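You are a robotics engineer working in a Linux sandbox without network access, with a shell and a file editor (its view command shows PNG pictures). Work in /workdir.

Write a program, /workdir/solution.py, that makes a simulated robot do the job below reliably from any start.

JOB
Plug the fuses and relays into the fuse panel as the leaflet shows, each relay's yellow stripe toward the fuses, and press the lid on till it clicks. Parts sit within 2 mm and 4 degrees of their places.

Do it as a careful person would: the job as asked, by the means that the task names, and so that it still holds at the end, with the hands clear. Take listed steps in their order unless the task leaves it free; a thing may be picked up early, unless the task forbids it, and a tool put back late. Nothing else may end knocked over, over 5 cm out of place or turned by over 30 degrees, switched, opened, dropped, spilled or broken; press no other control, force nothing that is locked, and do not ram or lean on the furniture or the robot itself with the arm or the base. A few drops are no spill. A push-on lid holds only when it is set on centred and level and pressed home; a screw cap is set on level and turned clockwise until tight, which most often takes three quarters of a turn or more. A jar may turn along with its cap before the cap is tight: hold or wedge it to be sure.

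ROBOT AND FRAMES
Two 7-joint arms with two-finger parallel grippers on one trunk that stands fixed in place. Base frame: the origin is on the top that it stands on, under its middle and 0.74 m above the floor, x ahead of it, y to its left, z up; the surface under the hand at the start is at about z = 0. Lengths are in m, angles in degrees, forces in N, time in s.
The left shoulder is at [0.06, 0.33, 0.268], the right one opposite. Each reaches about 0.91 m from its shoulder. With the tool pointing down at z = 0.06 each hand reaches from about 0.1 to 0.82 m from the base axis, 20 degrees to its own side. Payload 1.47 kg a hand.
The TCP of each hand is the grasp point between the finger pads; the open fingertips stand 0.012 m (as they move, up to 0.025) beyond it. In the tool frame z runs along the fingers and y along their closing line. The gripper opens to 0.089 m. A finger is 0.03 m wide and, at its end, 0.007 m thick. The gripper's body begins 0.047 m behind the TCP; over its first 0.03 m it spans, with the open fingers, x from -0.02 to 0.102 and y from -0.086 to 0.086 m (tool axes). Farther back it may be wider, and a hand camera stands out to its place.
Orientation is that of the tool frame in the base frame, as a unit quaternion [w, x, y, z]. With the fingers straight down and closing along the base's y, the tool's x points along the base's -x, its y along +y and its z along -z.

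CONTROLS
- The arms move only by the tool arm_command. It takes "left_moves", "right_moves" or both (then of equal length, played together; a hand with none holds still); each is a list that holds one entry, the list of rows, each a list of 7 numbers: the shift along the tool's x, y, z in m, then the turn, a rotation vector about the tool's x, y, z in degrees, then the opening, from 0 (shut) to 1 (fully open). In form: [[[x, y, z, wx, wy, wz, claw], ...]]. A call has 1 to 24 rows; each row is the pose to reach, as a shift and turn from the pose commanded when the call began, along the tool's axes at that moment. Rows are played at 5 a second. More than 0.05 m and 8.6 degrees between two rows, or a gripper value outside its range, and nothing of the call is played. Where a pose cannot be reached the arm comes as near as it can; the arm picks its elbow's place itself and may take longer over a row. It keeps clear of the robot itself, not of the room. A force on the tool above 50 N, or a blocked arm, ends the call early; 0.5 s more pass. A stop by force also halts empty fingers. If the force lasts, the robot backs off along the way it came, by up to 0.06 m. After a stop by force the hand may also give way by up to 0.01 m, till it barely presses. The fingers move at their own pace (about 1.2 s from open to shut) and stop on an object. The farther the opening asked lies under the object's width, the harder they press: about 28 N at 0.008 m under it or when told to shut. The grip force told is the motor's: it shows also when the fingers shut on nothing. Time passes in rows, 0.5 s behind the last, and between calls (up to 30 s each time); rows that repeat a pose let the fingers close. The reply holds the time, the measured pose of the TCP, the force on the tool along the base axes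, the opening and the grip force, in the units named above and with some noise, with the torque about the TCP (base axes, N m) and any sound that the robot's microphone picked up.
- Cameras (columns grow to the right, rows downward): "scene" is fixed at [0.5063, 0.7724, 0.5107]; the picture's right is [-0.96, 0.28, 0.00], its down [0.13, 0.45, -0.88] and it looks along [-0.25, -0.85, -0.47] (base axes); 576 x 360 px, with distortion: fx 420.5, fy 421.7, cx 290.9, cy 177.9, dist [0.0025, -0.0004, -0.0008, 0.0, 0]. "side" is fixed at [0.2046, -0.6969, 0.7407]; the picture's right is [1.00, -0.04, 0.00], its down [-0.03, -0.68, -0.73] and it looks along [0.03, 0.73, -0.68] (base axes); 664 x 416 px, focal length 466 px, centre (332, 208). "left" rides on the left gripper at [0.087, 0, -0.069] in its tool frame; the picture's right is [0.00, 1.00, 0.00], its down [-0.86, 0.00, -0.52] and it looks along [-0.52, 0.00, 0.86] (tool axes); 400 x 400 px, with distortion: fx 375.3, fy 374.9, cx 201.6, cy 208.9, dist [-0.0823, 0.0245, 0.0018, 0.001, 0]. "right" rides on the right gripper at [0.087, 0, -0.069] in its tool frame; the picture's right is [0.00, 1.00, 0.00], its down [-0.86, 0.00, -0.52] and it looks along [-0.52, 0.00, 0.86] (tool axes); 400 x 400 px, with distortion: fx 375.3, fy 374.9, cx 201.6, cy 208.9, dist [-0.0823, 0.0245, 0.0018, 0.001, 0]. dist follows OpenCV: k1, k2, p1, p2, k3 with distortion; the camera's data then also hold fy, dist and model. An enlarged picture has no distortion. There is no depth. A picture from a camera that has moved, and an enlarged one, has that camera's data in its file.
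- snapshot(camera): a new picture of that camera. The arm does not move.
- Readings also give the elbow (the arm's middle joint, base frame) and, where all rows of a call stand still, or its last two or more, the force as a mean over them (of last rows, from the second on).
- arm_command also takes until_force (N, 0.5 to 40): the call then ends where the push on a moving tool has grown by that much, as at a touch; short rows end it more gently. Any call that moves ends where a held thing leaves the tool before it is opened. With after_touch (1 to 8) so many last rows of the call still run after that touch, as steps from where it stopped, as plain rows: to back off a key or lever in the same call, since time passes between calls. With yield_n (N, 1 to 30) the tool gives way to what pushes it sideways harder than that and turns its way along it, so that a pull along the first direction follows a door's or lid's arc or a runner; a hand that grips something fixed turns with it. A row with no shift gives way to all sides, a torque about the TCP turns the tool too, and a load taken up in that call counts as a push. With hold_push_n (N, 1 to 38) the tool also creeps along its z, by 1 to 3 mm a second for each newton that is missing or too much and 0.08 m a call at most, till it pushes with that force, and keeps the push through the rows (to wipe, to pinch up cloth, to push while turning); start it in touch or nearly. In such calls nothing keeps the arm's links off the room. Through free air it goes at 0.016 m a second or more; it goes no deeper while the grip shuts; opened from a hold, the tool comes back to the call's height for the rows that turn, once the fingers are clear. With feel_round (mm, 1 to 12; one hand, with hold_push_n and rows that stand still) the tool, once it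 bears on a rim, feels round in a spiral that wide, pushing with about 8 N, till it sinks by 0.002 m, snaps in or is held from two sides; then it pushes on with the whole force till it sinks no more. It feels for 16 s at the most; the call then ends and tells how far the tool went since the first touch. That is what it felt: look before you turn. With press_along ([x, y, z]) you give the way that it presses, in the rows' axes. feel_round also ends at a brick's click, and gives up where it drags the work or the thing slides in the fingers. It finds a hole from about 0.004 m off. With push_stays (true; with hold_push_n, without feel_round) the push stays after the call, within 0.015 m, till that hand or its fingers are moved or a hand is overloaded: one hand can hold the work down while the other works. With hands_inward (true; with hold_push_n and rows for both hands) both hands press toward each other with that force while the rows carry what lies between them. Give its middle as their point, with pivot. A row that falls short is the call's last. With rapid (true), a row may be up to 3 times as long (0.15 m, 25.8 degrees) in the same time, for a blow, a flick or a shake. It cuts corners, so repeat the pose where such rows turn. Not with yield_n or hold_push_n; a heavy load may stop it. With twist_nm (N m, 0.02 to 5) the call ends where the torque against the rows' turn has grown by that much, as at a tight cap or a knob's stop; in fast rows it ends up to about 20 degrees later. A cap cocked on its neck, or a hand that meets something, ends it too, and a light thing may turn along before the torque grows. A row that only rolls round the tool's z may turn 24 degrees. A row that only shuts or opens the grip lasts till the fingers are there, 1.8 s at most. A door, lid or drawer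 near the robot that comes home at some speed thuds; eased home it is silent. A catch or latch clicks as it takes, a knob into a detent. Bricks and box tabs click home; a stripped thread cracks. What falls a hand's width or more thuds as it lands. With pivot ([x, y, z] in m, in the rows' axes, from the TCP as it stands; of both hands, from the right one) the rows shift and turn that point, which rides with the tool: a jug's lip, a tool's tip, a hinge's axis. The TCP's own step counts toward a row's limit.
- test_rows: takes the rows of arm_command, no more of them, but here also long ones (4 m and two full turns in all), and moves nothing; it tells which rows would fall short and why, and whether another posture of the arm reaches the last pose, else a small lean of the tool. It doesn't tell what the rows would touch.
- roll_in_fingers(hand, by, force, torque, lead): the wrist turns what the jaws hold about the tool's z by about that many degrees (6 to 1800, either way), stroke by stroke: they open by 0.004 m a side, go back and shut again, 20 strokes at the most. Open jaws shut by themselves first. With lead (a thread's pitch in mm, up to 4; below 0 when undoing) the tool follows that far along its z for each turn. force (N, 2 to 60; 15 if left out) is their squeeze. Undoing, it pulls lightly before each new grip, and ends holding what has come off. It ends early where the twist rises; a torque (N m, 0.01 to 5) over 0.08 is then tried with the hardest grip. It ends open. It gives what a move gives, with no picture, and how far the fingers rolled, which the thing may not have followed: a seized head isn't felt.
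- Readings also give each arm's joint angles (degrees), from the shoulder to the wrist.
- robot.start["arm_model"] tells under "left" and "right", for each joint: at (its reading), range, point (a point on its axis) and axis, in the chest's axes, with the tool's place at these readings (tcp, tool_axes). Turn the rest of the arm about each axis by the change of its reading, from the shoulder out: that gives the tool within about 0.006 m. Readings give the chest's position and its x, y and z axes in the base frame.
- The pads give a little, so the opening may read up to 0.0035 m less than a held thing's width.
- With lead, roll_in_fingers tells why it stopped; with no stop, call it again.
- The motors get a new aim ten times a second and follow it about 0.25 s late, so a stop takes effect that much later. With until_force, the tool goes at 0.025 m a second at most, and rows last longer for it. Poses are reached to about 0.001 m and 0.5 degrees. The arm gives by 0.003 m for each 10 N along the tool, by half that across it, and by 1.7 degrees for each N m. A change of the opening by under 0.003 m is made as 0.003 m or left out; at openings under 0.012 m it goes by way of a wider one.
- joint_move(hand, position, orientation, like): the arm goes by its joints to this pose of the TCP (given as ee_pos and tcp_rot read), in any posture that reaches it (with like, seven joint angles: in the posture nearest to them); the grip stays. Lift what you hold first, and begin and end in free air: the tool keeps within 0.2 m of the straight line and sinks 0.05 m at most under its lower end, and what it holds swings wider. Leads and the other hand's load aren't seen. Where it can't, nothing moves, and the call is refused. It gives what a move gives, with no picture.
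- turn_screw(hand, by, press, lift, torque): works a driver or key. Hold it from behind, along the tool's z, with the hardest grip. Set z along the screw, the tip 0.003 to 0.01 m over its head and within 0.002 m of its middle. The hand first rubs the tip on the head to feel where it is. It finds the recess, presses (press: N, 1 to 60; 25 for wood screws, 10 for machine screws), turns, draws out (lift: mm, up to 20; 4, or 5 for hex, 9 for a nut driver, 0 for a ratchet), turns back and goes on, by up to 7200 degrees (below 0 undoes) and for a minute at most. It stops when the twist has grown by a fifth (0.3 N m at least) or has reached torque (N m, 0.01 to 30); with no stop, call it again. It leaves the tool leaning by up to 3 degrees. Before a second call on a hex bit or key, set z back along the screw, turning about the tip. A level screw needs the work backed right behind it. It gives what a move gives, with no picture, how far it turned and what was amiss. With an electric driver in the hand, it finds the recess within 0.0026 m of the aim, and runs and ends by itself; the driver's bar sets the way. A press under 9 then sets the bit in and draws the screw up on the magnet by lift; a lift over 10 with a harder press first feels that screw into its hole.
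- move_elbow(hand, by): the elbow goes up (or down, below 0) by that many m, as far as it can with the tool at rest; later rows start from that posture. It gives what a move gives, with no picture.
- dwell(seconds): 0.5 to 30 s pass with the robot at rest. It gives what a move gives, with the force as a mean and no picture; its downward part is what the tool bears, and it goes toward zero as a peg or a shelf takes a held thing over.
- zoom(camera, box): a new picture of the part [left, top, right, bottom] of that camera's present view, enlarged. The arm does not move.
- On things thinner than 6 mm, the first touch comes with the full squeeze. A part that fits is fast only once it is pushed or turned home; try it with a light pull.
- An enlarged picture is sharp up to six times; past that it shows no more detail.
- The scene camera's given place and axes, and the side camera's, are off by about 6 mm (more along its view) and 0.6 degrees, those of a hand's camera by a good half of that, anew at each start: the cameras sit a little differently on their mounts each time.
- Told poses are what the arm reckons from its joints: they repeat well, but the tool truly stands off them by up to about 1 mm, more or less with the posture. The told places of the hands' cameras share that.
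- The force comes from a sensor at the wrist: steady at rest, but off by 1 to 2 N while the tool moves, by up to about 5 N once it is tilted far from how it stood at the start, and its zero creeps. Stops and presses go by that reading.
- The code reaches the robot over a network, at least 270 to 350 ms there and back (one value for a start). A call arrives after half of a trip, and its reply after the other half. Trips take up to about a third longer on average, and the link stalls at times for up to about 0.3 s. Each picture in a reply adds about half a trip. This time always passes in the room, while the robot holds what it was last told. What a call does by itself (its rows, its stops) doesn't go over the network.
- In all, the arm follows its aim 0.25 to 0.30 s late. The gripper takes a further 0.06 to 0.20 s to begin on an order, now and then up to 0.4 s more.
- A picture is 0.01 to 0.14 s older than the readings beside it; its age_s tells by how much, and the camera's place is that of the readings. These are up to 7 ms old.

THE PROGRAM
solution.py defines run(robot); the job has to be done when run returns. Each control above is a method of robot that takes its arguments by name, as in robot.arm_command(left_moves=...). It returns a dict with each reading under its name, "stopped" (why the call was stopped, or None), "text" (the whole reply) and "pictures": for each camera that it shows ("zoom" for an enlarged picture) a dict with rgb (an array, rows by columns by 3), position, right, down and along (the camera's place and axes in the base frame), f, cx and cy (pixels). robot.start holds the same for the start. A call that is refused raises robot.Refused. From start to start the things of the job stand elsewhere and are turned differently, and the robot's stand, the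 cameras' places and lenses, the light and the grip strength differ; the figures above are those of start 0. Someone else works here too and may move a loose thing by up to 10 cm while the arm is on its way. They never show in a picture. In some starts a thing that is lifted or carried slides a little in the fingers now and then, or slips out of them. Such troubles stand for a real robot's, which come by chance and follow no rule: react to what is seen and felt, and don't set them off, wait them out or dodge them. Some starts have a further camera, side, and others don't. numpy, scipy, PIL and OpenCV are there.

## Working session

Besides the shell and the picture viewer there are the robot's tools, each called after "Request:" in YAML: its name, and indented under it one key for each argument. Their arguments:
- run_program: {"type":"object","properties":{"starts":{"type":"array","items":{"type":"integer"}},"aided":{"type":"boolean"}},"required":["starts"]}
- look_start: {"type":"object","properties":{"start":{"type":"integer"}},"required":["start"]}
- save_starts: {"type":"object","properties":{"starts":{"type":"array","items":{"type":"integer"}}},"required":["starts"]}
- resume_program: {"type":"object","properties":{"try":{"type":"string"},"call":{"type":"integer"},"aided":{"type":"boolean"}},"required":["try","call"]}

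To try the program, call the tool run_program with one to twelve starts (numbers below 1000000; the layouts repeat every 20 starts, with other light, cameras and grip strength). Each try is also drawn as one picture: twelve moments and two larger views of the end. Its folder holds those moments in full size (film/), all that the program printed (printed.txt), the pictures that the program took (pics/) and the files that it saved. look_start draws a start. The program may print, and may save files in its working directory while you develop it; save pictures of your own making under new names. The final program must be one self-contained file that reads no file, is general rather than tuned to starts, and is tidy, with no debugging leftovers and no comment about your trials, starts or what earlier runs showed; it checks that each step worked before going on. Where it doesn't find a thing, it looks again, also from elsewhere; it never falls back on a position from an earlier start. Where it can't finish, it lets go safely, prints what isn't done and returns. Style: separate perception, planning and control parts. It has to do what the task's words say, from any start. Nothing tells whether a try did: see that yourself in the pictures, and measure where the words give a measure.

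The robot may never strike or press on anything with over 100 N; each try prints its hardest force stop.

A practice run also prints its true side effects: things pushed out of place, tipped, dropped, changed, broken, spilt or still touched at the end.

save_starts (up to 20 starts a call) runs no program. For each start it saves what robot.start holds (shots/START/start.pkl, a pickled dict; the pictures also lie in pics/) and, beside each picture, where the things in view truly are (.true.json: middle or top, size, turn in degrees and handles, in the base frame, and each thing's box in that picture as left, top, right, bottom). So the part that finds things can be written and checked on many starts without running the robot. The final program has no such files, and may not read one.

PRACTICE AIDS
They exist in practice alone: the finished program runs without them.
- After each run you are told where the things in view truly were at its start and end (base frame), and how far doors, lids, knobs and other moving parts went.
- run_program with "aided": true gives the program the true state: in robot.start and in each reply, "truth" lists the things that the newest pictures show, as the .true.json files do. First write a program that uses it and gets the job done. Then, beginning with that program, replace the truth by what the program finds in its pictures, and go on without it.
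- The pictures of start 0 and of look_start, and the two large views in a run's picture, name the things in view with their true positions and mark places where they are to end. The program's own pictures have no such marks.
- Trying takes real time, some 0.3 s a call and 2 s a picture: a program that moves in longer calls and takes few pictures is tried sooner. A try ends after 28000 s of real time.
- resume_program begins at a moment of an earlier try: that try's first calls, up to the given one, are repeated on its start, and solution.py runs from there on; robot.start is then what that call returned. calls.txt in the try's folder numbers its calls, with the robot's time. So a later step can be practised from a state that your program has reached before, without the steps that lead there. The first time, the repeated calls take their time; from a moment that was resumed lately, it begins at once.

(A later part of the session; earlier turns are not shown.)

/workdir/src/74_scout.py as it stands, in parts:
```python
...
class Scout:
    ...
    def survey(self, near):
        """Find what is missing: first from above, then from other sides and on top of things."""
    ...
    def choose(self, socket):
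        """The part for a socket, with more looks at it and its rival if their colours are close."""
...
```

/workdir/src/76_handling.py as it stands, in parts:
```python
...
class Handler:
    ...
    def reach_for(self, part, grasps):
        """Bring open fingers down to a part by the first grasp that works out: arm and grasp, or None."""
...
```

Request:
run_program:
  starts: [40,41,42,43,44,45,17,47,48,49]

```text
start 40: the program ran to its end; ended at 1430 s after 678 calls; force stops 0; side effects: none; picture: runs/015_start40/film.png
truly, at the start (base frame, m): maxi fuse middle [0.472, 0.114, 0.004], turned -44.0 degrees; maxi fuse middle [0.457, 0.228, 0.004], turned -180.0 degrees; maxi fuse middle [0.362, 0.309, 0.004], turned -51.0 degrees; maxi fuse middle [0.089, 0.062, 0.004], turned 164.0 degrees; maxi fuse middle [0.196, 0.205, 0.004], turned 136.0 degrees; maxi fuse middle [0.4, 0.105, 0.004], turned 137.0 degrees; plug-in relay middle [0.173, -0.29, 0.014], turned -91.0 degrees; plug-in relay middle [0.456, -0.325, 0.014], turned -85.0 degrees; plug-in relay middle [0.225, 0.014, 0.014], turned 19.0 degrees; plug-in relay middle [0.212, -0.131, 0.014], turned 17.0 degrees; fuse panel lid middle [0.428, -0.055, 0.031], turned -92.0 degrees; fuse leaflet middle [0.639, -0.127, 0.133], turned -87.0 degrees
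truly, at the end (base frame, m): maxi fuse middle [0.286, -0.003, 0.041], turned 90.0 degrees; maxi fuse middle [0.286, -0.127, 0.041], turned -90.0 degrees; maxi fuse middle [0.286, -0.065, 0.041], turned -90.0 degrees; maxi fuse middle [0.286, 0.027, 0.041], turned -90.0 degrees; maxi fuse middle [0.286, -0.034, 0.041], turned -90.0 degrees; maxi fuse middle [0.286, -0.097, 0.041], turned -90.0 degrees; plug-in relay middle [0.334, -0.027, 0.043], turned -90.0 degrees; plug-in relay middle [0.334, -0.12, 0.043], turned -90.0 degrees; plug-in relay middle [0.334, 0.02, 0.043], turned -90.0 degrees; plug-in relay middle [0.334, -0.073, 0.043], turned -90.0 degrees; fuse panel lid middle [0.31, -0.05, 0.058], turned -90.0 degrees; trailer hub middle [0.29, 0.585, 0.03], turned -90.0 degrees
R1: the relay was not between the fingers
F2: the fuse has slid too far in the fingers
left [] calls 678 pics 142 t 1429.6 cpu 82

start 41: the program ran to its end; ended at 1268 s after 613 calls; force stops 0; side effects: none; picture: runs/015_start41/film.png
truly, at the start (base frame, m): maxi fuse middle [0.262, 0.075, 0.01], turned 86.0 degrees; maxi fuse middle [0.331, 0.072, 0.004], turned -101.0 degrees; maxi fuse middle [0.106, -0.112, 0.004], turned -44.0 degrees; maxi fuse middle [0.349, 0.293, 0.004], turned 14.0 degrees; maxi fuse middle [0.439, 0.146, 0.004], turned -75.0 degrees; maxi fuse middle [0.376, 0.187, 0.004], turned -127.0 degrees; plug-in relay middle [0.123, -0.171, 0.014], turned -80.0 degrees; plug-in relay middle [0.4, -0.392, 0.014], turned -138.0 degrees; plug-in relay middle [0.34, -0.279, 0.014], turned 117.0 degrees; plug-in relay middle [0.409, -0.282, 0.014], turned 4.0 degrees; fuse panel lid middle [0.413, -0.075, 0.031], turned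 -94.0 degrees; fuse leaflet middle [0.6, -0.074, 0.133], turned -89.0 degrees
truly, at the end (base frame, m): maxi fuse middle [0.236, -0.003, 0.041], turned -90.0 degrees; maxi fuse middle [0.236, -0.127, 0.041], turned -90.0 degrees; maxi fuse middle [0.236, -0.065, 0.041], turned -90.0 degrees; maxi fuse middle [0.236, 0.028, 0.041], turned -90.0 degrees; maxi fuse middle [0.236, -0.034, 0.041], turned -90.0 degrees; maxi fuse middle [0.236, -0.096, 0.041], turned -90.0 degrees; plug-in relay middle [0.284, -0.027, 0.043], turned -90.0 degrees; plug-in relay middle [0.284, -0.12, 0.043], turned -89.0 degrees; plug-in relay middle [0.284, 0.02, 0.043], turned -90.0 degrees; plug-in relay middle [0.284, -0.073, 0.043], turned -90.0 degrees; fuse panel lid middle [0.26, -0.05, 0.058], turned -90.0 degrees; trailer hub middle [0.24, 0.585, 0.03], turned -90.0 degrees; hub leaflet middle [0.558, 0.75, 0.133], turned -90.0 degrees
left [] calls 613 pics 117 t 1267.7 cpu 70

start 42: the program ran to its end; ended at 2595 s after 1067 calls; force stops 0; side effects: none; picture: runs/015_start42/film.png
truly, at the start (base frame, m): maxi fuse middle [0.426, -0.204, 0.004], turned 117.0 degrees; maxi fuse middle [0.169, -0.081, 0.004], turned -120.0 degrees; maxi fuse middle [0.222, -0.183, 0.004], turned 13.0 degrees; maxi fuse middle [0.422, 0.199, 0.004], turned 65.0 degrees; maxi fuse middle [0.094, -0.007, 0.004], turned 58.0 degrees; maxi fuse middle [0.477, -0.145, 0.004], turned 123.0 degrees; plug-in relay middle [0.423, -0.443, 0.014], turned 10.0 degrees; plug-in relay middle [0.461, -0.29, 0.014], turned 65.0 degrees; plug-in relay middle [0.232, -0.076, 0.014], turned 158.0 degrees; plug-in relay middle [0.156, -0.288, 0.014], turned -18.0 degrees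; fuse panel lid middle [0.436, 0.004, 0.031], turned 85.0 degrees; fuse leaflet middle [0.648, -0.081, 0.133], turned -88.0 degrees
truly, at the end (base frame, m): maxi fuse middle [0.426, -0.204, 0.004], turned 117.0 degrees; maxi fuse middle [0.169, -0.081, 0.004], turned -120.0 degrees; maxi fuse middle [0.222, -0.183, 0.004], turned 13.0 degrees; maxi fuse middle [0.422, 0.199, 0.004], turned 65.0 degrees; maxi fuse middle [0.094, -0.007, 0.004], turned 58.0 degrees; maxi fuse middle [0.477, -0.145, 0.004], turned 123.0 degrees; plug-in relay middle [0.334, -0.077, 0.043], turned -90.0 degrees; plug-in relay middle [0.461, -0.29, 0.014], turned 65.0 degrees; plug-in relay middle [0.334, -0.03, 0.043], turned -90.0 degrees; plug-in relay middle [0.16, 0.048, 0.014], turned -159.0 degrees; fuse panel lid middle [0.436, 0.004, 0.031], turned 85.0 degrees; trailer hub middle [0.29, 0.535, 0.03], turned -90.0 degrees
R3: the part could not be laid ready
R3: the part could not be laid ready
R3: the part could not be laid ready
R3: the part could not be laid ready
R3: the part could not be laid ready
R3: the part could not be laid ready
R3: the part could not be laid ready
Giving up: R3 failed 7 times. Not done: R3, R4, F1, F2, F3, F4, F5, F6, lid.
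left ['R3', 'R4', 'F1', 'F2', 'F3', 'F4', 'F5', 'F6', 'lid'] calls 1067 pics 239 t 2595.1 cpu 293

start 43: the program ran to its end; ended at 4354 s after 1774 calls; force stops 0; side effects: none; picture: runs/015_start43/film.png
truly, at the start (base frame, m): maxi fuse middle [0.146, -0.037, 0.004], turned 126.0 degrees; maxi fuse middle [0.146, 0.161, 0.004], turned -72.0 degrees; maxi fuse middle [0.232, 0.179, 0.004], turned -4.0 degrees; maxi fuse middle [0.333, -0.018, 0.005], turned 59.0 degrees; maxi fuse middle [0.205, -0.255, 0.004], turned -148.0 degrees; maxi fuse middle [0.445, 0.053, 0.004], turned 131.0 degrees; plug-in relay middle [0.408, -0.24, 0.014], turned -25.0 degrees; plug-in relay middle [0.452, -0.315, 0.014], turned 151.0 degrees; plug-in relay middle [0.215, -0.132, 0.014], turned -147.0 degrees; plug-in relay middle [0.26, -0.498, 0.014], turned 0.0 degrees; fuse panel lid middle [0.44, -0.092, 0.031], turned -95.0 degrees; fuse leaflet middle [0.633, -0.168, 0.133], turned -91.0 degrees
truly, at the end (base frame, m): maxi fuse middle [0.142, -0.041, 0.004], turned 137.0 degrees; maxi fuse middle [0.146, 0.161, 0.004], turned -72.0 degrees; maxi fuse middle [0.232, 0.179, 0.004], turned -4.0 degrees; maxi fuse middle [0.333, -0.018, 0.005], turned 59.0 degrees; maxi fuse middle [0.205, -0.255, 0.004], turned -148.0 degrees; maxi fuse middle [0.445, 0.053, 0.004], turned 131.0 degrees; plug-in relay middle [0.161, -0.013, 0.014], turned 46.0 degrees; plug-in relay middle [0.334, -0.127, 0.043], turned -90.0 degrees; plug-in relay middle [0.334, -0.08, 0.043], turned -90.0 degrees; plug-in relay middle [0.26, -0.498, 0.014], turned 0.0 degrees; fuse panel lid middle [0.44, -0.092, 0.031], turned -95.0 degrees; trailer hub middle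 [0.29, 0.485, 0.03], turned -90.0 degrees
R2: the relay has slid too far for handing over
R2: the pins did not find their slots
R2: the relay did not snap home
R2: not all parts were found
R2: the left arm fell short of its aim
R2: the right arm fell short of its aim
R2: the right arm fell short of its aim
Giving up: R2 failed 7 times. Not done: R2, R3, R4, F1, F2, F3, F4, F5, F6, lid.
left ['R2', 'R3', 'R4', 'F1', 'F2', 'F3', 'F4', 'F5', 'F6', 'lid'] calls 1774 pics 825 t 4354.1 cpu 573

start 44: the program ran to its end; ended at 1773 s after 824 calls; force stops 0; side effects: none; picture: runs/015_start44/film.png
truly, at the start (base frame, m): maxi fuse middle [0.159, 0.059, 0.004], turned 3.0 degrees; maxi fuse middle [0.165, -0.089, 0.004], turned -64.0 degrees; maxi fuse middle [0.459, 0.196, 0.004], turned -31.0 degrees; maxi fuse middle [0.135, 0.128, 0.004], turned 111.0 degrees; maxi fuse middle [0.452, 0.129, 0.004], turned 64.0 degrees; maxi fuse middle [0.215, 0.111, 0.004], turned -97.0 degrees; plug-in relay middle [0.282, 0.075, 0.015], turned 173.0 degrees; plug-in relay middle [0.231, -0.374, 0.014], turned 94.0 degrees; plug-in relay middle [0.155, -0.254, 0.014], turned 172.0 degrees; plug-in relay middle [0.497, -0.247, 0.014], turned 45.0 degrees; fuse panel lid middle [0.43, -0.077, 0.031], turned -87.0 degrees; fuse leaflet middle [0.646, -0.047, 0.133], turned -91.0 degrees
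truly, at the end (base frame, m): maxi fuse middle [0.286, -0.004, 0.041], turned -90.0 degrees; maxi fuse middle [0.286, -0.127, 0.041], turned -90.0 degrees; maxi fuse middle [0.286, -0.065, 0.041], turned -90.0 degrees; maxi fuse middle [0.286, 0.028, 0.041], turned -90.0 degrees; maxi fuse middle [0.286, -0.035, 0.041], turned -90.0 degrees; maxi fuse middle [0.286, -0.096, 0.041], turned -90.0 degrees; plug-in relay middle [0.334, -0.027, 0.043], turned -90.0 degrees; plug-in relay middle [0.334, -0.12, 0.043], turned -90.0 degrees; plug-in relay middle [0.334, 0.02, 0.043], turned -90.0 degrees; plug-in relay middle [0.334, -0.073, 0.043], turned -90.0 degrees; fuse panel lid middle [0.31, -0.05, 0.058], turned -90.0 degrees
R1: the relay was not between the fingers
R1: the relay is not in the right hand
R1: the relay has slid too far for handing over
R2: the relay is not in the right hand
left [] calls 824 pics 194 t 1773.2 cpu 140

start 45: the program ran to its end; ended at 1215 s after 534 calls; force stops 0; side effects: none; picture: runs/015_start45/film.png
truly, at the start (base frame, m): maxi fuse middle [0.348, 0.01, 0.004], turned -72.0 degrees; maxi fuse middle [0.278, 0.123, 0.008], turned -1.0 degrees; maxi fuse middle [0.464, 0.06, 0.004], turned -168.0 degrees; maxi fuse middle [0.256, 0.37, 0.004], turned -36.0 degrees; maxi fuse middle [0.454, -0.026, 0.004], turned 4.0 degrees; maxi fuse middle [0.29, -0.122, 0.006], turned 0.0 degrees; plug-in relay middle [0.37, -0.05, 0.014], turned 54.0 degrees; plug-in relay middle [0.164, 0.065, 0.014], turned -82.0 degrees; plug-in relay middle [0.379, -0.249, 0.014], turned -74.0 degrees; plug-in relay middle [0.162, -0.078, 0.014], turned 170.0 degrees; fuse panel lid middle [0.417, 0.222, 0.031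], turned -87.0 degrees; fuse leaflet middle [0.599, 0.024, 0.133], turned -89.0 degrees
truly, at the end (base frame, m): maxi fuse middle [0.236, 0.047, 0.041], turned 90.0 degrees; maxi fuse middle [0.278, 0.123, 0.008], turned -1.0 degrees; maxi fuse middle [0.236, -0.015, 0.041], turned -90.0 degrees; maxi fuse middle [0.236, 0.078, 0.041], turned -90.0 degrees; maxi fuse middle [0.236, 0.016, 0.041], turned 90.0 degrees; maxi fuse middle [0.29, -0.122, 0.006], turned 0.0 degrees; plug-in relay middle [0.284, 0.023, 0.043], turned -90.0 degrees; plug-in relay middle [0.284, -0.07, 0.043], turned -90.0 degrees; plug-in relay middle [0.284, 0.07, 0.043], turned -90.0 degrees; plug-in relay middle [0.284, -0.023, 0.043], turned -90.0 degrees; fuse panel lid middle [0.417, 0.222, 0.031], turned -87.0 degrees; trailer hub middle [0.24, 0.635, 0.03], turned -90.0 degrees
F2: the fuse was not between the fingers
F5: a fuse is out of reach
F5: a fuse is out of reach
F5: a fuse is out of reach
F5: a fuse is out of reach
F5: a fuse is out of reach
F5: a fuse is out of reach
F5: a fuse is out of reach
Giving up: F5 failed 7 times. Not done: F5, F6, lid.
left ['F5', 'F6', 'lid'] calls 534 pics 133 t 1215.0 cpu 132

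start 17: the program ran to its end; ended at 3435 s after 1367 calls; force stops 0; side effects: none; picture: runs/015_start17/film.png
truly, at the start (base frame, m): maxi fuse middle [0.125, 0.175, 0.004], turned -14.0 degrees; maxi fuse middle [0.119, 0.059, 0.004], turned 28.0 degrees; maxi fuse middle [0.204, 0.128, 0.004], turned -11.0 degrees; maxi fuse middle [0.236, 0.071, 0.004], turned -78.0 degrees; maxi fuse middle [0.232, -0.005, 0.004], turned -60.0 degrees; maxi fuse middle [0.309, 0.427, 0.004], turned 7.0 degrees; plug-in relay middle [0.417, -0.111, 0.014], turned 19.0 degrees; plug-in relay middle [0.212, -0.092, 0.014], turned -85.0 degrees; plug-in relay middle [0.457, -0.202, 0.014], turned -131.0 degrees; plug-in relay middle [0.479, -0.102, 0.014], turned 151.0 degrees; fuse panel lid middle [0.435, 0.066, 0.031], turned 88.0 degrees; fuse leaflet middle [0.644, 0.05, 0.133], turned -90.0 degrees
truly, at the end (base frame, m): maxi fuse middle [0.125, 0.175, 0.004], turned -14.0 degrees; maxi fuse middle [0.119, 0.059, 0.004], turned 28.0 degrees; maxi fuse middle [0.204, 0.128, 0.004], turned -11.0 degrees; maxi fuse middle [0.184, 0.048, 0.004], turned -155.0 degrees; maxi fuse middle [0.232, -0.005, 0.004], turned -60.0 degrees; maxi fuse middle [0.309, 0.427, 0.004], turned 7.0 degrees; plug-in relay middle [0.334, 0.073, 0.043], turned -90.0 degrees; plug-in relay middle [0.334, -0.02, 0.043], turned -91.0 degrees; plug-in relay middle [0.334, 0.12, 0.043], turned -90.0 degrees; plug-in relay middle [0.334, 0.027, 0.043], turned -90.0 degrees; fuse panel lid middle [0.435, 0.066, 0.031], turned 88.0 degrees; trailer hub middle [0.29, 0.685, 0.03], turned -90.0 degrees
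F1: the part could not be laid ready
F1: the part could not be laid ready
F1: the part could not be laid ready
F1: the part could not be laid ready
F1: the part could not be laid ready
F1: the part could not be laid ready
F1: the part could not be laid ready
Giving up: F1 failed 7 times. Not done: F1, F2, F3, F4, F5, F6, lid.
left ['F1', 'F2', 'F3', 'F4', 'F5', 'F6', 'lid'] calls 1367 pics 343 t 3434.4 cpu 356

start 47: the program ran to its end; ended at 2452 s after 1098 calls; force stops 0; side effects: none; picture: runs/015_start47/film.png
truly, at the start (base frame, m): maxi fuse middle [0.345, 0.136, 0.004], turned 164.0 degrees; maxi fuse middle [0.409, 0.118, 0.004], turned 75.0 degrees; maxi fuse middle [0.371, 0.288, 0.004], turned 17.0 degrees; maxi fuse middle [0.395, 0.23, 0.004], turned 70.0 degrees; maxi fuse middle [0.144, 0.263, 0.004], turned -7.0 degrees; maxi fuse middle [0.276, 0.369, 0.004], turned 5.0 degrees; plug-in relay middle [0.162, -0.173, 0.014], turned -61.0 degrees; plug-in relay middle [0.394, -0.309, 0.014], turned 23.0 degrees; plug-in relay middle [0.428, -0.2, 0.014], turned -58.0 degrees; plug-in relay middle [0.22, -0.308, 0.014], turned 179.0 degrees; fuse panel lid middle [0.41, -0.031, 0.031], turned -93.0 degrees; fuse leaflet middle [0.592, -0.04, 0.133], turned -92.0 degrees
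truly, at the end (base frame, m): maxi fuse middle [0.345, 0.136, 0.004], turned 164.0 degrees; maxi fuse middle [0.409, 0.118, 0.004], turned 75.0 degrees; maxi fuse middle [0.371, 0.288, 0.004], turned 17.0 degrees; maxi fuse middle [0.395, 0.23, 0.004], turned 70.0 degrees; maxi fuse middle [0.144, 0.263, 0.004], turned -7.0 degrees; maxi fuse middle [0.276, 0.369, 0.004], turned 5.0 degrees; plug-in relay middle [0.284, 0.023, 0.043], turned -90.0 degrees; plug-in relay middle [0.394, -0.309, 0.014], turned 23.0 degrees; plug-in relay middle [0.284, 0.07, 0.043], turned -90.0 degrees; plug-in relay middle [0.265, -0.355, 0.014], turned -96.0 degrees; fuse panel lid middle [0.41, -0.031, 0.031], turned -93.0 degrees; trailer hub middle [0.24, 0.635, 0.03], turned -90.0 degrees
R3: the part could not be laid ready
R3: the part could not be laid ready
R3: the part could not be laid ready
R3: the part could not be laid ready
R3: the part could not be laid ready
R3: the part could not be laid ready
R3: the part could not be laid ready
Giving up: R3 failed 7 times. Not done: R3, R4, F1, F2, F3, F4, F5, F6, lid.
left ['R3', 'R4', 'F1', 'F2', 'F3', 'F4', 'F5', 'F6', 'lid'] calls 1098 pics 262 t 2451.9 cpu 277

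start 48: the program ran to its end; ended at 1127 s after 544 calls; force stops 0; side effects: none; picture: runs/015_start48/film.png
truly, at the start (base frame, m): maxi fuse middle [0.178, 0.237, 0.004], turned 166.0 degrees; maxi fuse middle [0.144, -0.022, 0.004], turned 75.0 degrees; maxi fuse middle [0.491, 0.134, 0.004], turned -103.0 degrees; maxi fuse middle [0.252, 0.075, 0.004], turned 123.0 degrees; maxi fuse middle [0.227, -0.011, 0.004], turned 123.0 degrees; maxi fuse middle [0.428, 0.205, 0.004], turned -110.0 degrees; plug-in relay middle [0.437, -0.201, 0.014], turned 108.0 degrees; plug-in relay middle [0.359, -0.17, 0.014], turned -176.0 degrees; plug-in relay middle [0.215, -0.202, 0.014], turned 147.0 degrees; plug-in relay middle [0.533, -0.215, 0.014], turned -147.0 degrees; fuse panel lid middle [0.455, -0.05, 0.031], turned -90.0 degrees; fuse leaflet middle [0.636, 0.041, 0.133], turned -94.0 degrees
truly, at the end (base frame, m): maxi fuse middle [0.286, -0.003, 0.041], turned -90.0 degrees; maxi fuse middle [0.286, -0.127, 0.041], turned -90.0 degrees; maxi fuse middle [0.286, -0.065, 0.041], turned -90.0 degrees; maxi fuse middle [0.286, 0.028, 0.041], turned -90.0 degrees; maxi fuse middle [0.286, -0.034, 0.041], turned -90.0 degrees; maxi fuse middle [0.286, -0.096, 0.041], turned -90.0 degrees; plug-in relay middle [0.334, -0.027, 0.043], turned -90.0 degrees; plug-in relay middle [0.334, -0.12, 0.043], turned -90.0 degrees; plug-in relay middle [0.334, 0.02, 0.043], turned -90.0 degrees; plug-in relay middle [0.334, -0.073, 0.043], turned -90.0 degrees; fuse panel lid middle [0.31, -0.05, 0.058], turned -90.0 degrees
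lid: the lid was not between the fingers
left [] calls 544 pics 105 t 1127.0 cpu 53

start 49: the program ran to its end; ended at 2771 s after 1136 calls; force stops 0; side effects: none; picture: runs/015_start49/film.png
truly, at the start (base frame, m): maxi fuse middle [0.225, 0.088, 0.004], turned 66.0 degrees; maxi fuse middle [0.494, 0.189, 0.004], turned 36.0 degrees; maxi fuse middle [0.299, 0.279, 0.004], turned -99.0 degrees; maxi fuse middle [0.48, 0.124, 0.004], turned -54.0 degrees; maxi fuse middle [0.13, 0.086, 0.004], turned -72.0 degrees; maxi fuse middle [0.19, 0.162, 0.004], turned -154.0 degrees; plug-in relay middle [0.117, -0.223, 0.014], turned 172.0 degrees; plug-in relay middle [0.296, -0.182, 0.018], turned -152.0 degrees; plug-in relay middle [0.16, -0.031, 0.014], turned -121.0 degrees; plug-in relay middle [0.202, -0.248, 0.014], turned 36.0 degrees; fuse panel lid middle [0.444, -0.032, 0.031], turned -79.0 degrees; fuse leaflet middle [0.641, -0.085, 0.133], turned -87.0 degrees
truly, at the end (base frame, m): maxi fuse middle [0.225, 0.088, 0.004], turned 66.0 degrees; maxi fuse middle [0.494, 0.189, 0.004], turned 36.0 degrees; maxi fuse middle [0.299, 0.279, 0.004], turned -99.0 degrees; maxi fuse middle [0.48, 0.124, 0.004], turned -54.0 degrees; maxi fuse middle [0.13, 0.086, 0.004], turned -72.0 degrees; maxi fuse middle [0.19, 0.162, 0.004], turned -154.0 degrees; plug-in relay middle [0.159, 0.001, 0.014], turned 162.0 degrees; plug-in relay middle [0.296, -0.182, 0.018], turned -152.0 degrees; plug-in relay middle [0.334, 0.02, 0.043], turned -90.0 degrees; plug-in relay middle [0.202, -0.248, 0.014], turned 36.0 degrees; fuse panel lid middle [0.444, -0.032, 0.031], turned -79.0 degrees; trailer hub middle [0.29, 0.585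, 0.03], turned -90.0 degrees
R2: the fingers met something on their way down
R2: the part could not be laid ready
R2: the part could not be laid ready
R2: the part could not be laid ready
R2: the part could not be laid ready
R2: the part could not be laid ready
R2: the part could not be laid ready
Giving up: R2 failed 7 times. Not done: R2, R3, R4, F1, F2, F3, F4, F5, F6, lid.
left ['R2', 'R3', 'R4', 'F1', 'F2', 'F3', 'F4', 'F5', 'F6', 'lid'] calls 1136 pics 308 t 2771.1 cpu 364
```

```bash
cd /workdir; cat > dev/tr.sh <<'E'
#!/bin/bash
# tr.sh start from to [full]
f=$(ls -d /workdir/runs/*_start$1 | tail -1)/trace.txt
if [ -n "$4" ]; then awk -v a=$2 -v b=$3 '$1>=a && $1<=b' $f | sed 's/   */  /g' | cut -c1-${W:-190}
else awk -v a=$2 -v b=$3 '$1>=a && $1<=b' $f | grep -v '~ [aj] \|picture\|fit_part\|fit_lid\|survey(\|choose(\|reach_for(\|= True' | sed 's/   */  /g' | cut -c1-${W:-190}; fi
E
chmod +x dev/tr.sh; grep -n "persist(R3" runs/015_start47/trace.txt | head -1; dev/tr.sh 47 150 250 | head -50
```

```text
296: 196  398.0 persist(R3)
 152  302.7  choose_part(R2) = [relay@[140, -125, 14],relay@[389, -311, 14],10.24]
 152  302.7  inspect(relay@[140, -125, 14])
 159  318.7  ~ joint_move left REFUSED it found no way there; nothing moved [0.182, -0.195, 0.211] [-0.003, 0.866, -0.501, -0.004] [77.0, 14.0, 0.0, 101.0, 0.0, 65.0, 17.0]
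 161  324.4  ~ joint_move left REFUSED it found no way there; nothing moved [0.182, -0.195, 0.211] [-0.003, 0.866, -0.501, -0.004] [77.0, 14.0, 0.0, 101.0, 0.0, 65.0, 17.0]
 164  332.9  choose_part(R2) = [relay@[143, -126, 14],relay@[389, -311, 14],9.785]
 164  332.9  = relay@[143, -126, 14]
 164  332.9  pick(relay@[143, -126, 14], [G(c0.3 w28 o41)])
 168  346.1  confirm(left, relay@[143, -126, 14])
 169  346.1  come_down(left, P[127.2, -120.3, 30.1][-33.3, -176.9, -0.0])
 171  351.2  = [left,G(c0.3 w28 o41)]
 173  354.9  = left
 173  354.9  choose_part(R2) = [relay@[143, -126, 14],relay@[389, -311, 14],9.623]
 173  354.9  hand_over(left)
 178  364.9  fit_held([v44,v45], relay, P[299.9, 0.5, 179.7][100.9, 101.2, -41.4], P[-4.0, -0.0, 16.6][-69.3, 69.3, -69.3]) = [0.8035,P[-3.1, 0.2, 14.7][-71.0, 71.0, -68.2]]
 178  364.9  find_stripe(v45, P[300.2, -12.1, 171.5][0.3, -164.6, -72.7]) = P[300.2, -12.1, 171.5][0.3, -164.6, -72.7]
 184  375.2  = right
 184  375.2  = right
 184  375.2  plug(right, R2)
 188  383.6  line_up(right, P[284.5, 23.4, 37.0][180.0, 0.1, 0.0])
 190  383.6  fit_held([v46,v47], relay, P[285.0, 23.7, 121.6][179.9, 0.2, 0.4], P[-0.4, -0.0, 39.3][0.0, -0.1, -0.0]) = [0.6709,P[0.9, 0.4, 37.7][0.0, 0.8, -0.0]]
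 190  383.6  push_home(right, P[284.2, 23.8, 74.7][180.0, 0.1, -1.3], 0.012)
 196  398.0 persist(R3)
 197  399.2  fetch(R3)
 197  399.2  choose_part(R3) = [relay@[223, -311, 7],relay@[389, -311, 14],35.37]
 197  399.2  inspect(relay@[223, -311, 7])
 204  409.9  choose_part(R3) = [relay@[227, -308, 15],relay@[389, -311, 14],35.55]
 204  409.9  = relay@[227, -308, 15]
 204  409.9  pick(relay@[227, -308, 15], [])
 204  409.9  make_room(relay@[227, -308, 15])
 204  409.9  pick(relay@[227, -308, 15], [38])
 207  418.4  ~ joint_move left REFUSED it found no way there; nothing moved [0.227, -0.308, 0.18] [-0.0, 1.0, -0.011, -0.0] [75.0, 41.0, -0.0, 66.0, -0.0, 73.0, 74.0]
 209  424.2  ~ joint_move left REFUSED it found no way there; nothing moved [0.227, -0.308, 0.18] [-0.0, 1.0, -0.011, -0.0] [75.0, 41.0, -0.0, 66.0, -0.0, 73.0, 74.0]
 211  426.0  ~ joint_move left REFUSED it found no way there; nothing moved [0.221, -0.308, 0.18] [0.0, -0.7, 0.715, 0.0] [76.0, 41.0, -0.0, 66.0, -0.0, 73.0, -15.0]
 212  426.0  ~ joint_move left REFUSED it found no way there; nothing moved [0.221, -0.308, 0.18] [0.0, -0.7, 0.715, 0.0] [76.0, 41.0, -0.0, 66.0, -0.0, 73.0, -15.0]
 213  426.0  ~ joint_move left REFUSED it found no way there; nothing moved [0.221, -0.308, 0.18] [0.0, 0.715, 0.7, -0.0] [76.0, 41.0, -0.0, 66.0, -0.0, 73.0, 165.0]
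 214  426.0  ~ joint_move left REFUSED it found no way there; nothing moved [0.221, -0.308, 0.18] [0.0, 0.715, 0.7, -0.0] [76.0, 41.0, -0.0, 66.0, -0.0, 73.0, 165.0]
 218  438.1  confirm(right, relay@[227, -308, 15])
 219  438.1  come_down(right, P[229.8, -308.1, 28.9][-178.4, 0.8, 23.4])
 221  443.3  = [right,G(c1.2 w28 o40)]
 223  447.1  = right
 223  447.1  lay_down(right)
 228  457.3  choose_part(R3) = [relay@[265, -350, 14],relay@[389, -311, 14],35.99]
 228  457.3  inspect(relay@[265, -350, 14])
 234  471.4  choose_part(R3) = [relay@[266, -350, 14],relay@[389, -311, 14],35.98]
 234  471.4  = relay@[266, -350, 14]
 234  471.4  pick(relay@[266, -350, 14], [G(c0.3 w28 o41)])
 234  471.4  make_room(relay@[266, -350, 14])
 234  471.4  pick(relay@[266, -350, 14], [43])
 237  480.2  confirm(right, relay@[266, -350, 14])
 238  480.2  come_down(right, P[266.4, -347.1, 28.9][125.9, 113.1, -16.5])
```

```bash
cd /workdir && grep -h REFUSED runs/015_*/trace.txt | sed 's/.*joint_move //; s/REFUSED//; s/it found no way there; nothing moved//' | sed 's/\(\.[0-9][0-9]\)[0-9]/\1/g' | awk '{k=$1" "$2" "$3" "$4; if(!(k in s)){s[k]=$0; o[n++]=k}; c[k]++} END{for(i=0;i<n;i++) print c[o[i]], s[o[i]]}' | sort -k2,2 -k3,3 | cut -c1-130 | head -70
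```

```text
1 left   [0.12, -0.16, 0.18] [-0.0, 0.76, -0.64, -0.0] [83.0, 9.0, -0.0, 115.0, -0.0, 57.0, 3.0]
2 left   [0.12, -0.18, 0.18] [0.08, 0.74, 0.65, -0.09] [81.0, 3.0, 0.0, 127.0, 7.0, 36.0, 159.0]
4 left   [0.12, -0.17, 0.18] [0.0, 0.99, 0.08, -0.0] [83.0, 10.0, -0.0, 113.0, -0.0, 57.0, 93.0]
2 left   [0.13, -0.21, 0.18] [0.00, 0.79, -0.60, 0.0] [82.0, 18.0, 0.0, 102.0, 0.0, 60.0, 7.0]
8 left   [0.13, -0.20, 0.18] [0.0, 0.60, 0.79, -0.0] [48.0, 19.0, 38.0, 106.0, -13.0, 60.0, -163.0]
2 left   [0.14, -0.16, 0.18] [0.00, 0.82, -0.57, -0.0] [80.0, 9.0, 0.0, 114.0, 0.0, 57.0, 11.0]
4 left   [0.15, -0.16, 0.18] [0.0, 0.51, 0.86, -0.0] [79.0, 10.0, -0.0, 113.0, -0.0, 57.0, -163.0]
2 left   [0.16, -0.18, 0.18] [0.0, 0.86, -0.51, 0.0] [78.0, 12.0, -0.0, 110.0, -0.0, 58.0, 17.0]
4 left   [0.16, -0.17, 0.18] [0.0, 0.96, 0.24, -0.0] [78.0, 11.0, -0.0, 112.0, -0.0, 57.0, 107.0]
2 left   [0.17, -0.25, 0.18] [-0.0, 0.99, -0.06, -0.0] [79.0, 27.0, -0.0, 88.0, -0.0, 65.0, 71.0]
2 left   [0.18, -0.19, 0.21] [-0.00, 0.86, -0.50, -0.00] [77.0, 14.0, 0.0, 101.0, 0.0, 65.0, 17.0]
1 left   [0.19, 0.06, 0.18] [-0.19, 0.21, 0.95, 0.04] [55.0, -14.0, -1.0, 139.0, 11.0, 76.0, -156.0]
2 left   [0.19, -0.29, 0.18] [-0.0, 1.0, -0.03, -0.0] [78.0, 36.0, -0.0, 74.0, -0.0, 70.0, 74.0]
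2 left   [0.20, -0.22, 0.22] [-0.00, 0.86, -0.49, -0.01] [75.0, 20.0, 0.0, 91.0, 1.0, 70.0, 15.0]
2 left   [0.20, -0.26, 0.18] [-0.00, 0.98, -0.06, -0.13] [70.0, 36.0, 2.0, 75.0, 13.0, 76.0, 60.0]
6 left   [0.22, -0.30, 0.18] [-0.0, 1.0, -0.01, -0.0] [75.0, 41.0, -0.0, 66.0, -0.0, 73.0, 74.0]
1 left   [0.23, 0.17, 0.17] [-0.13, 0.04, 0.99, 0.00] [36.0, -33.0, -1.0, 154.0, 7.0, 73.0, -153.0]
1 left   [0.29, -0.0, 0.18] [0.27, 0.65, 0.65, -0.27] [53.0, -21.0, -7.0, 157.0, 73.0, 28.0, 74.0]
1 right   [0.14, 0.12, 0.18] [0.32, 0.65, -0.56, 0.38] [88.0, 57.0, -2.0, 48.0, -14.0, 133.0, 163.0]
1 right   [0.17, -0.00, 0.18] [-0.12, -0.26, 0.95, -0.03] [65.0, -10.0, -0.0, 135.0, 9.0, 68.0, -150.0]
1 right   [0.17, -0.02, 0.18] [-0.12, -0.24, 0.95, -0.03] [64.0, -15.0, -1.0, 139.0, 9.0, 68.0, -150.0]
4 right   [0.17, 0.23, 0.18] [0.0, -0.61, 0.78, 0.0] [48.0, 28.0, 37.0, 93.0, -18.0, 65.0, -166.0]
2 right   [0.18, 0.23, 0.18] [-0.0, 0.99, -0.12, -0.0] [78.0, 24.0, 0.0, 94.0, 0.0, 63.0, 92.0]
8 right   [0.19, 0.20, 0.18] [-0.0, 0.92, -0.37, -0.0] [76.0, 18.0, 0.0, 101.0, 0.0, 60.0, 120.0]
2 right   [0.20, 0.19, 0.18] [0.0, 0.92, -0.37, 0.0] [75.0, 17.0, 0.0, 103.0, 0.0, 60.0, 119.0]
1 right   [0.28, -0.21, 0.18] [-0.43, 0.41, 0.75, 0.24] [-10.0, -7.0, -1.0, 146.0, 39.0, 91.0, -151.0]
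2 right   [0.3, -0.23, 0.3] [0.0, 0.0, 1.0, 0.0] [21.0, -45.0, -0.0, 142.0, -0.0, 83.0, -159.0]
```

```bash
cd /workdir && for s in 47 42 17 49; do echo == $s; f=runs/015_start$s/trace.txt; n=$(grep -m1 "could not be laid" $f | awk '{print $1}'); dev/tr.sh $s $((n-75)) $n | grep "pick(\|lay_down\|push(\|come_down\|REF\|confirm" | cut -c1-120 | tail -14; done
```

```text
== 47
 269  545.7  pick(relay@[266, -349, 14], [43])
 272  554.0  confirm(right, relay@[266, -349, 14])
 273  554.0  come_down(right, P[266.3, -346.7, 28.9][125.9, 113.1, -16.5])
 277  563.0  lay_down(right)
 287  585.3  pick(relay@[266, -348, 14], [G(c0.3 w28 o41)])
 287  585.3  pick(relay@[266, -348, 14], [43])
 290  593.4  confirm(right, relay@[266, -348, 14])
 291  593.4  come_down(right, P[266.7, -345.6, 28.9][126.0, 112.9, -16.6])
 295  602.3  lay_down(right)
 304  619.4  pick(relay@[266, -349, 14], [G(c0.3 w28 o41)])
 304  619.4  pick(relay@[266, -349, 14], [43])
 307  629.1  confirm(right, relay@[266, -349, 14])
 308  629.1  come_down(right, P[266.2, -346.4, 28.9][126.0, 112.9, -16.6])
 312  638.3  lay_down(right)
== 42
 244  526.8  pick(relay@[166, 51, 14], [37])
 247  535.2  confirm(left, relay@[166, 51, 14])
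 248  535.2  come_down(left, P[165.2, 50.2, 26.2][177.1, 31.7, 0.0])
 252  544.4  lay_down(left)
 263  572.4  pick(relay@[166, 51, 14], [])
 263  572.4  pick(relay@[166, 51, 14], [37])
 266  580.6  confirm(left, relay@[166, 51, 14])
 267  580.6  come_down(left, P[165.5, 50.1, 26.3][177.2, 31.5, 0.0])
 271  589.8  lay_down(left)
 282  617.8  pick(relay@[166, 51, 14], [])
 282  617.8  pick(relay@[166, 51, 14], [37])
 285  627.9  confirm(left, relay@[166, 51, 14])
 286  627.9  come_down(left, P[165.0, 50.5, 26.4][177.2, 31.2, 0.0])
 290  637.1  lay_down(left)
== 17
 316  675.1  pick(fuse@[191, 51, 5], [20])
 319  685.8  confirm(left, fuse@[191, 51, 5])
 320  685.8  come_down(left, P[189.8, 50.1, 26.0][-175.9, -38.3, -0.0])
 324  694.8  lay_down(left)
 339  734.3  pick(fuse@[191, 51, 5], [])
 339  734.3  pick(fuse@[191, 51, 5], [20])
 342  744.8  confirm(left, fuse@[191, 51, 5])
 343  744.8  come_down(left, P[190.3, 50.2, 26.0][-175.9, -38.2, -0.0])
 347  753.9  lay_down(left)
 362  793.3  pick(fuse@[191, 51, 5], [])
 362  793.3  pick(fuse@[191, 51, 5], [20])
 365  804.4  confirm(left, fuse@[191, 51, 5])
 366  804.4  come_down(left, P[190.0, 50.3, 26.0][-175.8, -38.7, -0.0])
 370  813.5  lay_down(left)
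== 49
 289  608.5  pick(relay@[166, -2, 15], [37])
 292  618.4  confirm(right, relay@[166, -2, 15])
 293  618.4  come_down(right, P[165.7, -1.2, 26.1][178.0, -26.7, -0.0])
 297  627.4  lay_down(right)
 314  672.8  pick(relay@[165, -1, 14], [])
 314  672.8  pick(relay@[165, -1, 14], [35])
 317  682.7  confirm(right, relay@[165, -1, 14])
 318  682.7  come_down(right, P[164.6, -0.8, 26.1][-177.9, 27.1, 0.1])
 322  691.6  lay_down(right)
 338  736.4  pick(relay@[165, -1, 14], [])
 338  736.4  pick(relay@[165, -1, 14], [35])
 341  746.1  confirm(right, relay@[165, -1, 14])
 342  746.1  come_down(right, P[164.7, -0.4, 26.1][178.0, -26.7, -0.1])
 346  755.0  lay_down(right)
```

```bash
cd /workdir && f=runs/015_start43/trace.txt; grep -n "!! persist\|recover()" $f | head; n=$(grep -m1 "did not find their" $f | awk '{print $1}'); W=215 dev/tr.sh 43 $((n-42)) $n full | grep -v picture | sed 's/stopped in row//; s/the force on the tool changed.*//; s/ ~ a / /' | head -70
```

```text
211: 139  275.4   recover()
395: 245  486.2   recover()
543: 329  668.5   recover()
1127: 711 1585.5   recover()
1774:1149 2727.7   recover()
2025:1310 3136.0   recover()
2680:1763 4325.8   recover()
2692:1773 4348.9 !! persist: R2 failed 7 times
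2693:1773 4348.9 recover()
 203  420.1  fit_held([v66,v67], relay, P[334.6, -126.8, 122.9][-0.2, 179.9, -0.2], P[0.0, -0.0, 40.1][0.2, 0.0, -180.0]) = [0.7209,P[0.5, 0.5, 39.3][1.1, 0.0, -180.0]]
 203  420.1  push_home(left, P[335.5, -127.2, 76.3][-0.1, -179.3, -0.0], 0.012)
 204  422.4  left [334.8, -126.9, 91.3] F[-0.3, 0.0, -0.7] o27.9  
 205  424.8  left [334.5, -127.0, 76.1] F[-0.7, -1.8, 1.2] o27.9 {'until_force': 5} 
 206  427.5  left [333.9, -127.1, 75.4] F[-1.8, 1.1, 21.4] o27.9 {'hold_push_n': 22} 
 207  430.1  left [333.4, -127.2, 73.0] F[-2.2, 1.5, 36.1] o27.9 {'hold_push_n': 37} 
 208  431.2  left [333.3, -127.0, 71.9] F[-1.5, 2.0, 36.9] o27.9  
 209  433.8  left [333.2, -126.8, 71.4] F[1.3, -2.5, -0.2] o27.9 {'hold_push_n': 1} 
 209  433.8  = False
 209  433.8  stands_in(left, P[334.5, -126.7, 37.0][180.0, -0.1, 0.0])
 211  433.8  fit_held([v68,v69], relay, P[333.9, -127.3, 71.9][-0.7, 178.0, 0.5], P[0.5, 0.5, 39.3][1.1, 0.0, -180.0]) = [0.6093,P[1.0, 1.1, 36.5][-11.1, 0.0, -179.7]]
 211  433.8  = False
 212  437.1  left [332.6, -127.1, 116.2] F[-0.2, 0.1, -0.8] o27.9  
 212  437.1  line_up(left, P[334.5, -126.7, 37.0][180.0, -0.1, 0.0])
 213  438.1  left [329.6, -127.9, 117.3] F[-0.1, 0.2, -0.9] o27.9  
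 215  438.1  fit_held([v70,v71], relay, P[330.3, -128.4, 117.8][0.2, 173.5, 0.3], P[1.0, 1.1, 36.5][-11.1, 0.0, -179.7]) = [0.7178,P[0.4, 1.2, 34.4][-2.1, 0.0, -180.0]]
 216  440.5  left [332.1, -128.8, 115.7] F[-0.2, -0.1, -0.7] o27.9  
 217  441.5  left [333.8, -125.9, 114.9] F[-0.3, 0.2, -0.5] o27.9  
 219  441.5  fit_held([v72,v73], relay, P[334.5, -126.4, 115.4][0.0, 178.9, 0.5], P[0.4, 1.2, 34.4][-2.1, 0.0, -180.0]) = [0.7016,P[0.1, 1.2, 34.5][-5.7, 0.0, -179.9]]
 219  441.5  push_home(left, P[332.5, -127.9, 71.5][0.1, 176.4, 0.0], 0.012)
 220  443.8  left [332.0, -128.0, 87.0] F[-0.5, 0.1, -0.3] o27.9  
 221  445.5  left [331.9, -128.4, 83.4] F[-0.2, 0.4, 0.4] o27.9 {'until_force': 5} [' 4 (left hand): 
 222  451.3  left [332.9, -126.7, 70.6] F[-0.8, 0.6, 1.3] o27.9 {'hold_push_n': 37, 'feel_round': 4} ['the left tool went since the first touch: [0.0007, 0.002, -0.0129]', ' 5 (left hand): it sank 
 223  453.9  left [333.1, -127.0, 70.4] F[-3.3, 2.8, 22.4] o27.9 {'hold_push_n': 22} 
 224  456.6  left [332.7, -126.9, 68.7] F[-3.9, 1.4, 36.1] o27.9 {'hold_push_n': 37} 
 225  457.6  left [333.0, -126.9, 65.6] F[-3.7, 1.1, 35.7] o27.9  
 226  460.3  left [332.3, -126.4, 65.8] F[0.9, -2.3, 1.1] o27.9 {'hold_push_n': 1} 
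 226  460.3  = False
 226  460.3  stands_in(left, P[334.5, -126.7, 37.0][180.0, -0.1, 0.0])
 228  460.3  fit_held([v74,v75], relay, P[333.0, -126.9, 66.3][0.3, 174.7, -1.0], P[0.1, 1.2, 34.5][-5.7, 0.0, -179.9]) = [0.7619,P[-3.5, 1.2, 28.9][1.2, 0.0, -180.0]]
 228  460.3  = False
 229  463.3  left [331.8, -124.7, 109.9] F[-0.4, 0.0, -0.7] o27.9  
 229  463.3  line_up(left, P[334.5, -126.7, 37.0][180.0, -0.1, 0.0])
 230  464.4  left [330.2, -128.3, 110.5] F[-0.4, -0.1, -0.4] o27.9  
 232  464.4  fit_held([v76,v77], relay, P[330.9, -128.8, 111.0][-0.0, -178.9, -0.2], P[-3.5, 1.2, 28.9][1.2, 0.0, -180.0]) = [0.7081,P[0.4, 1.4, 29.2][-8.4, 0.0, -179.8]]
 233  466.6  left [332.1, -127.8, 110.3] F[-0.2, 0.0, -0.4] o27.9  
 235  466.6  fit_held([v78,v79], relay, P[332.8, -128.3, 110.8][-0.4, 175.0, 0.2], P[0.4, 1.4, 29.2][-8.4, 0.0, -179.8]) = [0.6969,P[1.2, 1.4, 29.7][9.4, -0.0, 179.8]]
 235  466.6  push_home(left, P[332.6, -128.1, 66.7][0.1, 174.0, 0.0], 0.012)
 236  469.7  left [331.5, -129.5, 81.7] F[-0.2, 0.0, -0.7] o27.9  
 237  471.6  left [332.2, -126.0, 80.2] F[-0.3, -0.1, -0.5] o27.9  
 238  474.3  left [332.1, -126.7, 66.3] F[-0.1, 2.5, 0.3] o27.9 {'until_force': 5} [' 8 (left hand): 
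 239  476.9  left [332.9, -127.2, 66.0] F[-3.4, 1.9, 20.4] o27.9 {'hold_push_n': 22} 
 240  479.5  left [332.8, -126.8, 64.7] F[-4.6, 1.7, 36.2] o27.9 {'hold_push_n': 37} 
 241  480.6  left [333.0, -126.5, 62.3] F[-4.0, 2.1, 37.1] o27.9  
 242  483.2  left [332.4, -125.7, 62.9] F[-0.4, -1.1, 2.5] o27.9 {'hold_push_n': 1} 
 242  483.2  = False
 242  483.2  stands_in(left, P[334.5, -126.7, 37.0][180.0, -0.1, 0.0])
 244  483.2  fit_held([v80,v81], relay, P[333.1, -126.2, 63.4][0.3, 173.6, -3.0], P[1.2, 1.4, 29.7][9.4, -0.0, 179.8]) = [0.8203,P[-2.5, 1.2, 27.1][-4.1, 0.0, -180.0]]
 244  483.2  = False
 245  486.2  left [332.7, -124.7, 106.0] F[-0.5, -0.1, -1.0] o27.9  
 245  486.2  !! plug: the pins did not find their slots
 245  486.2  recover()
```

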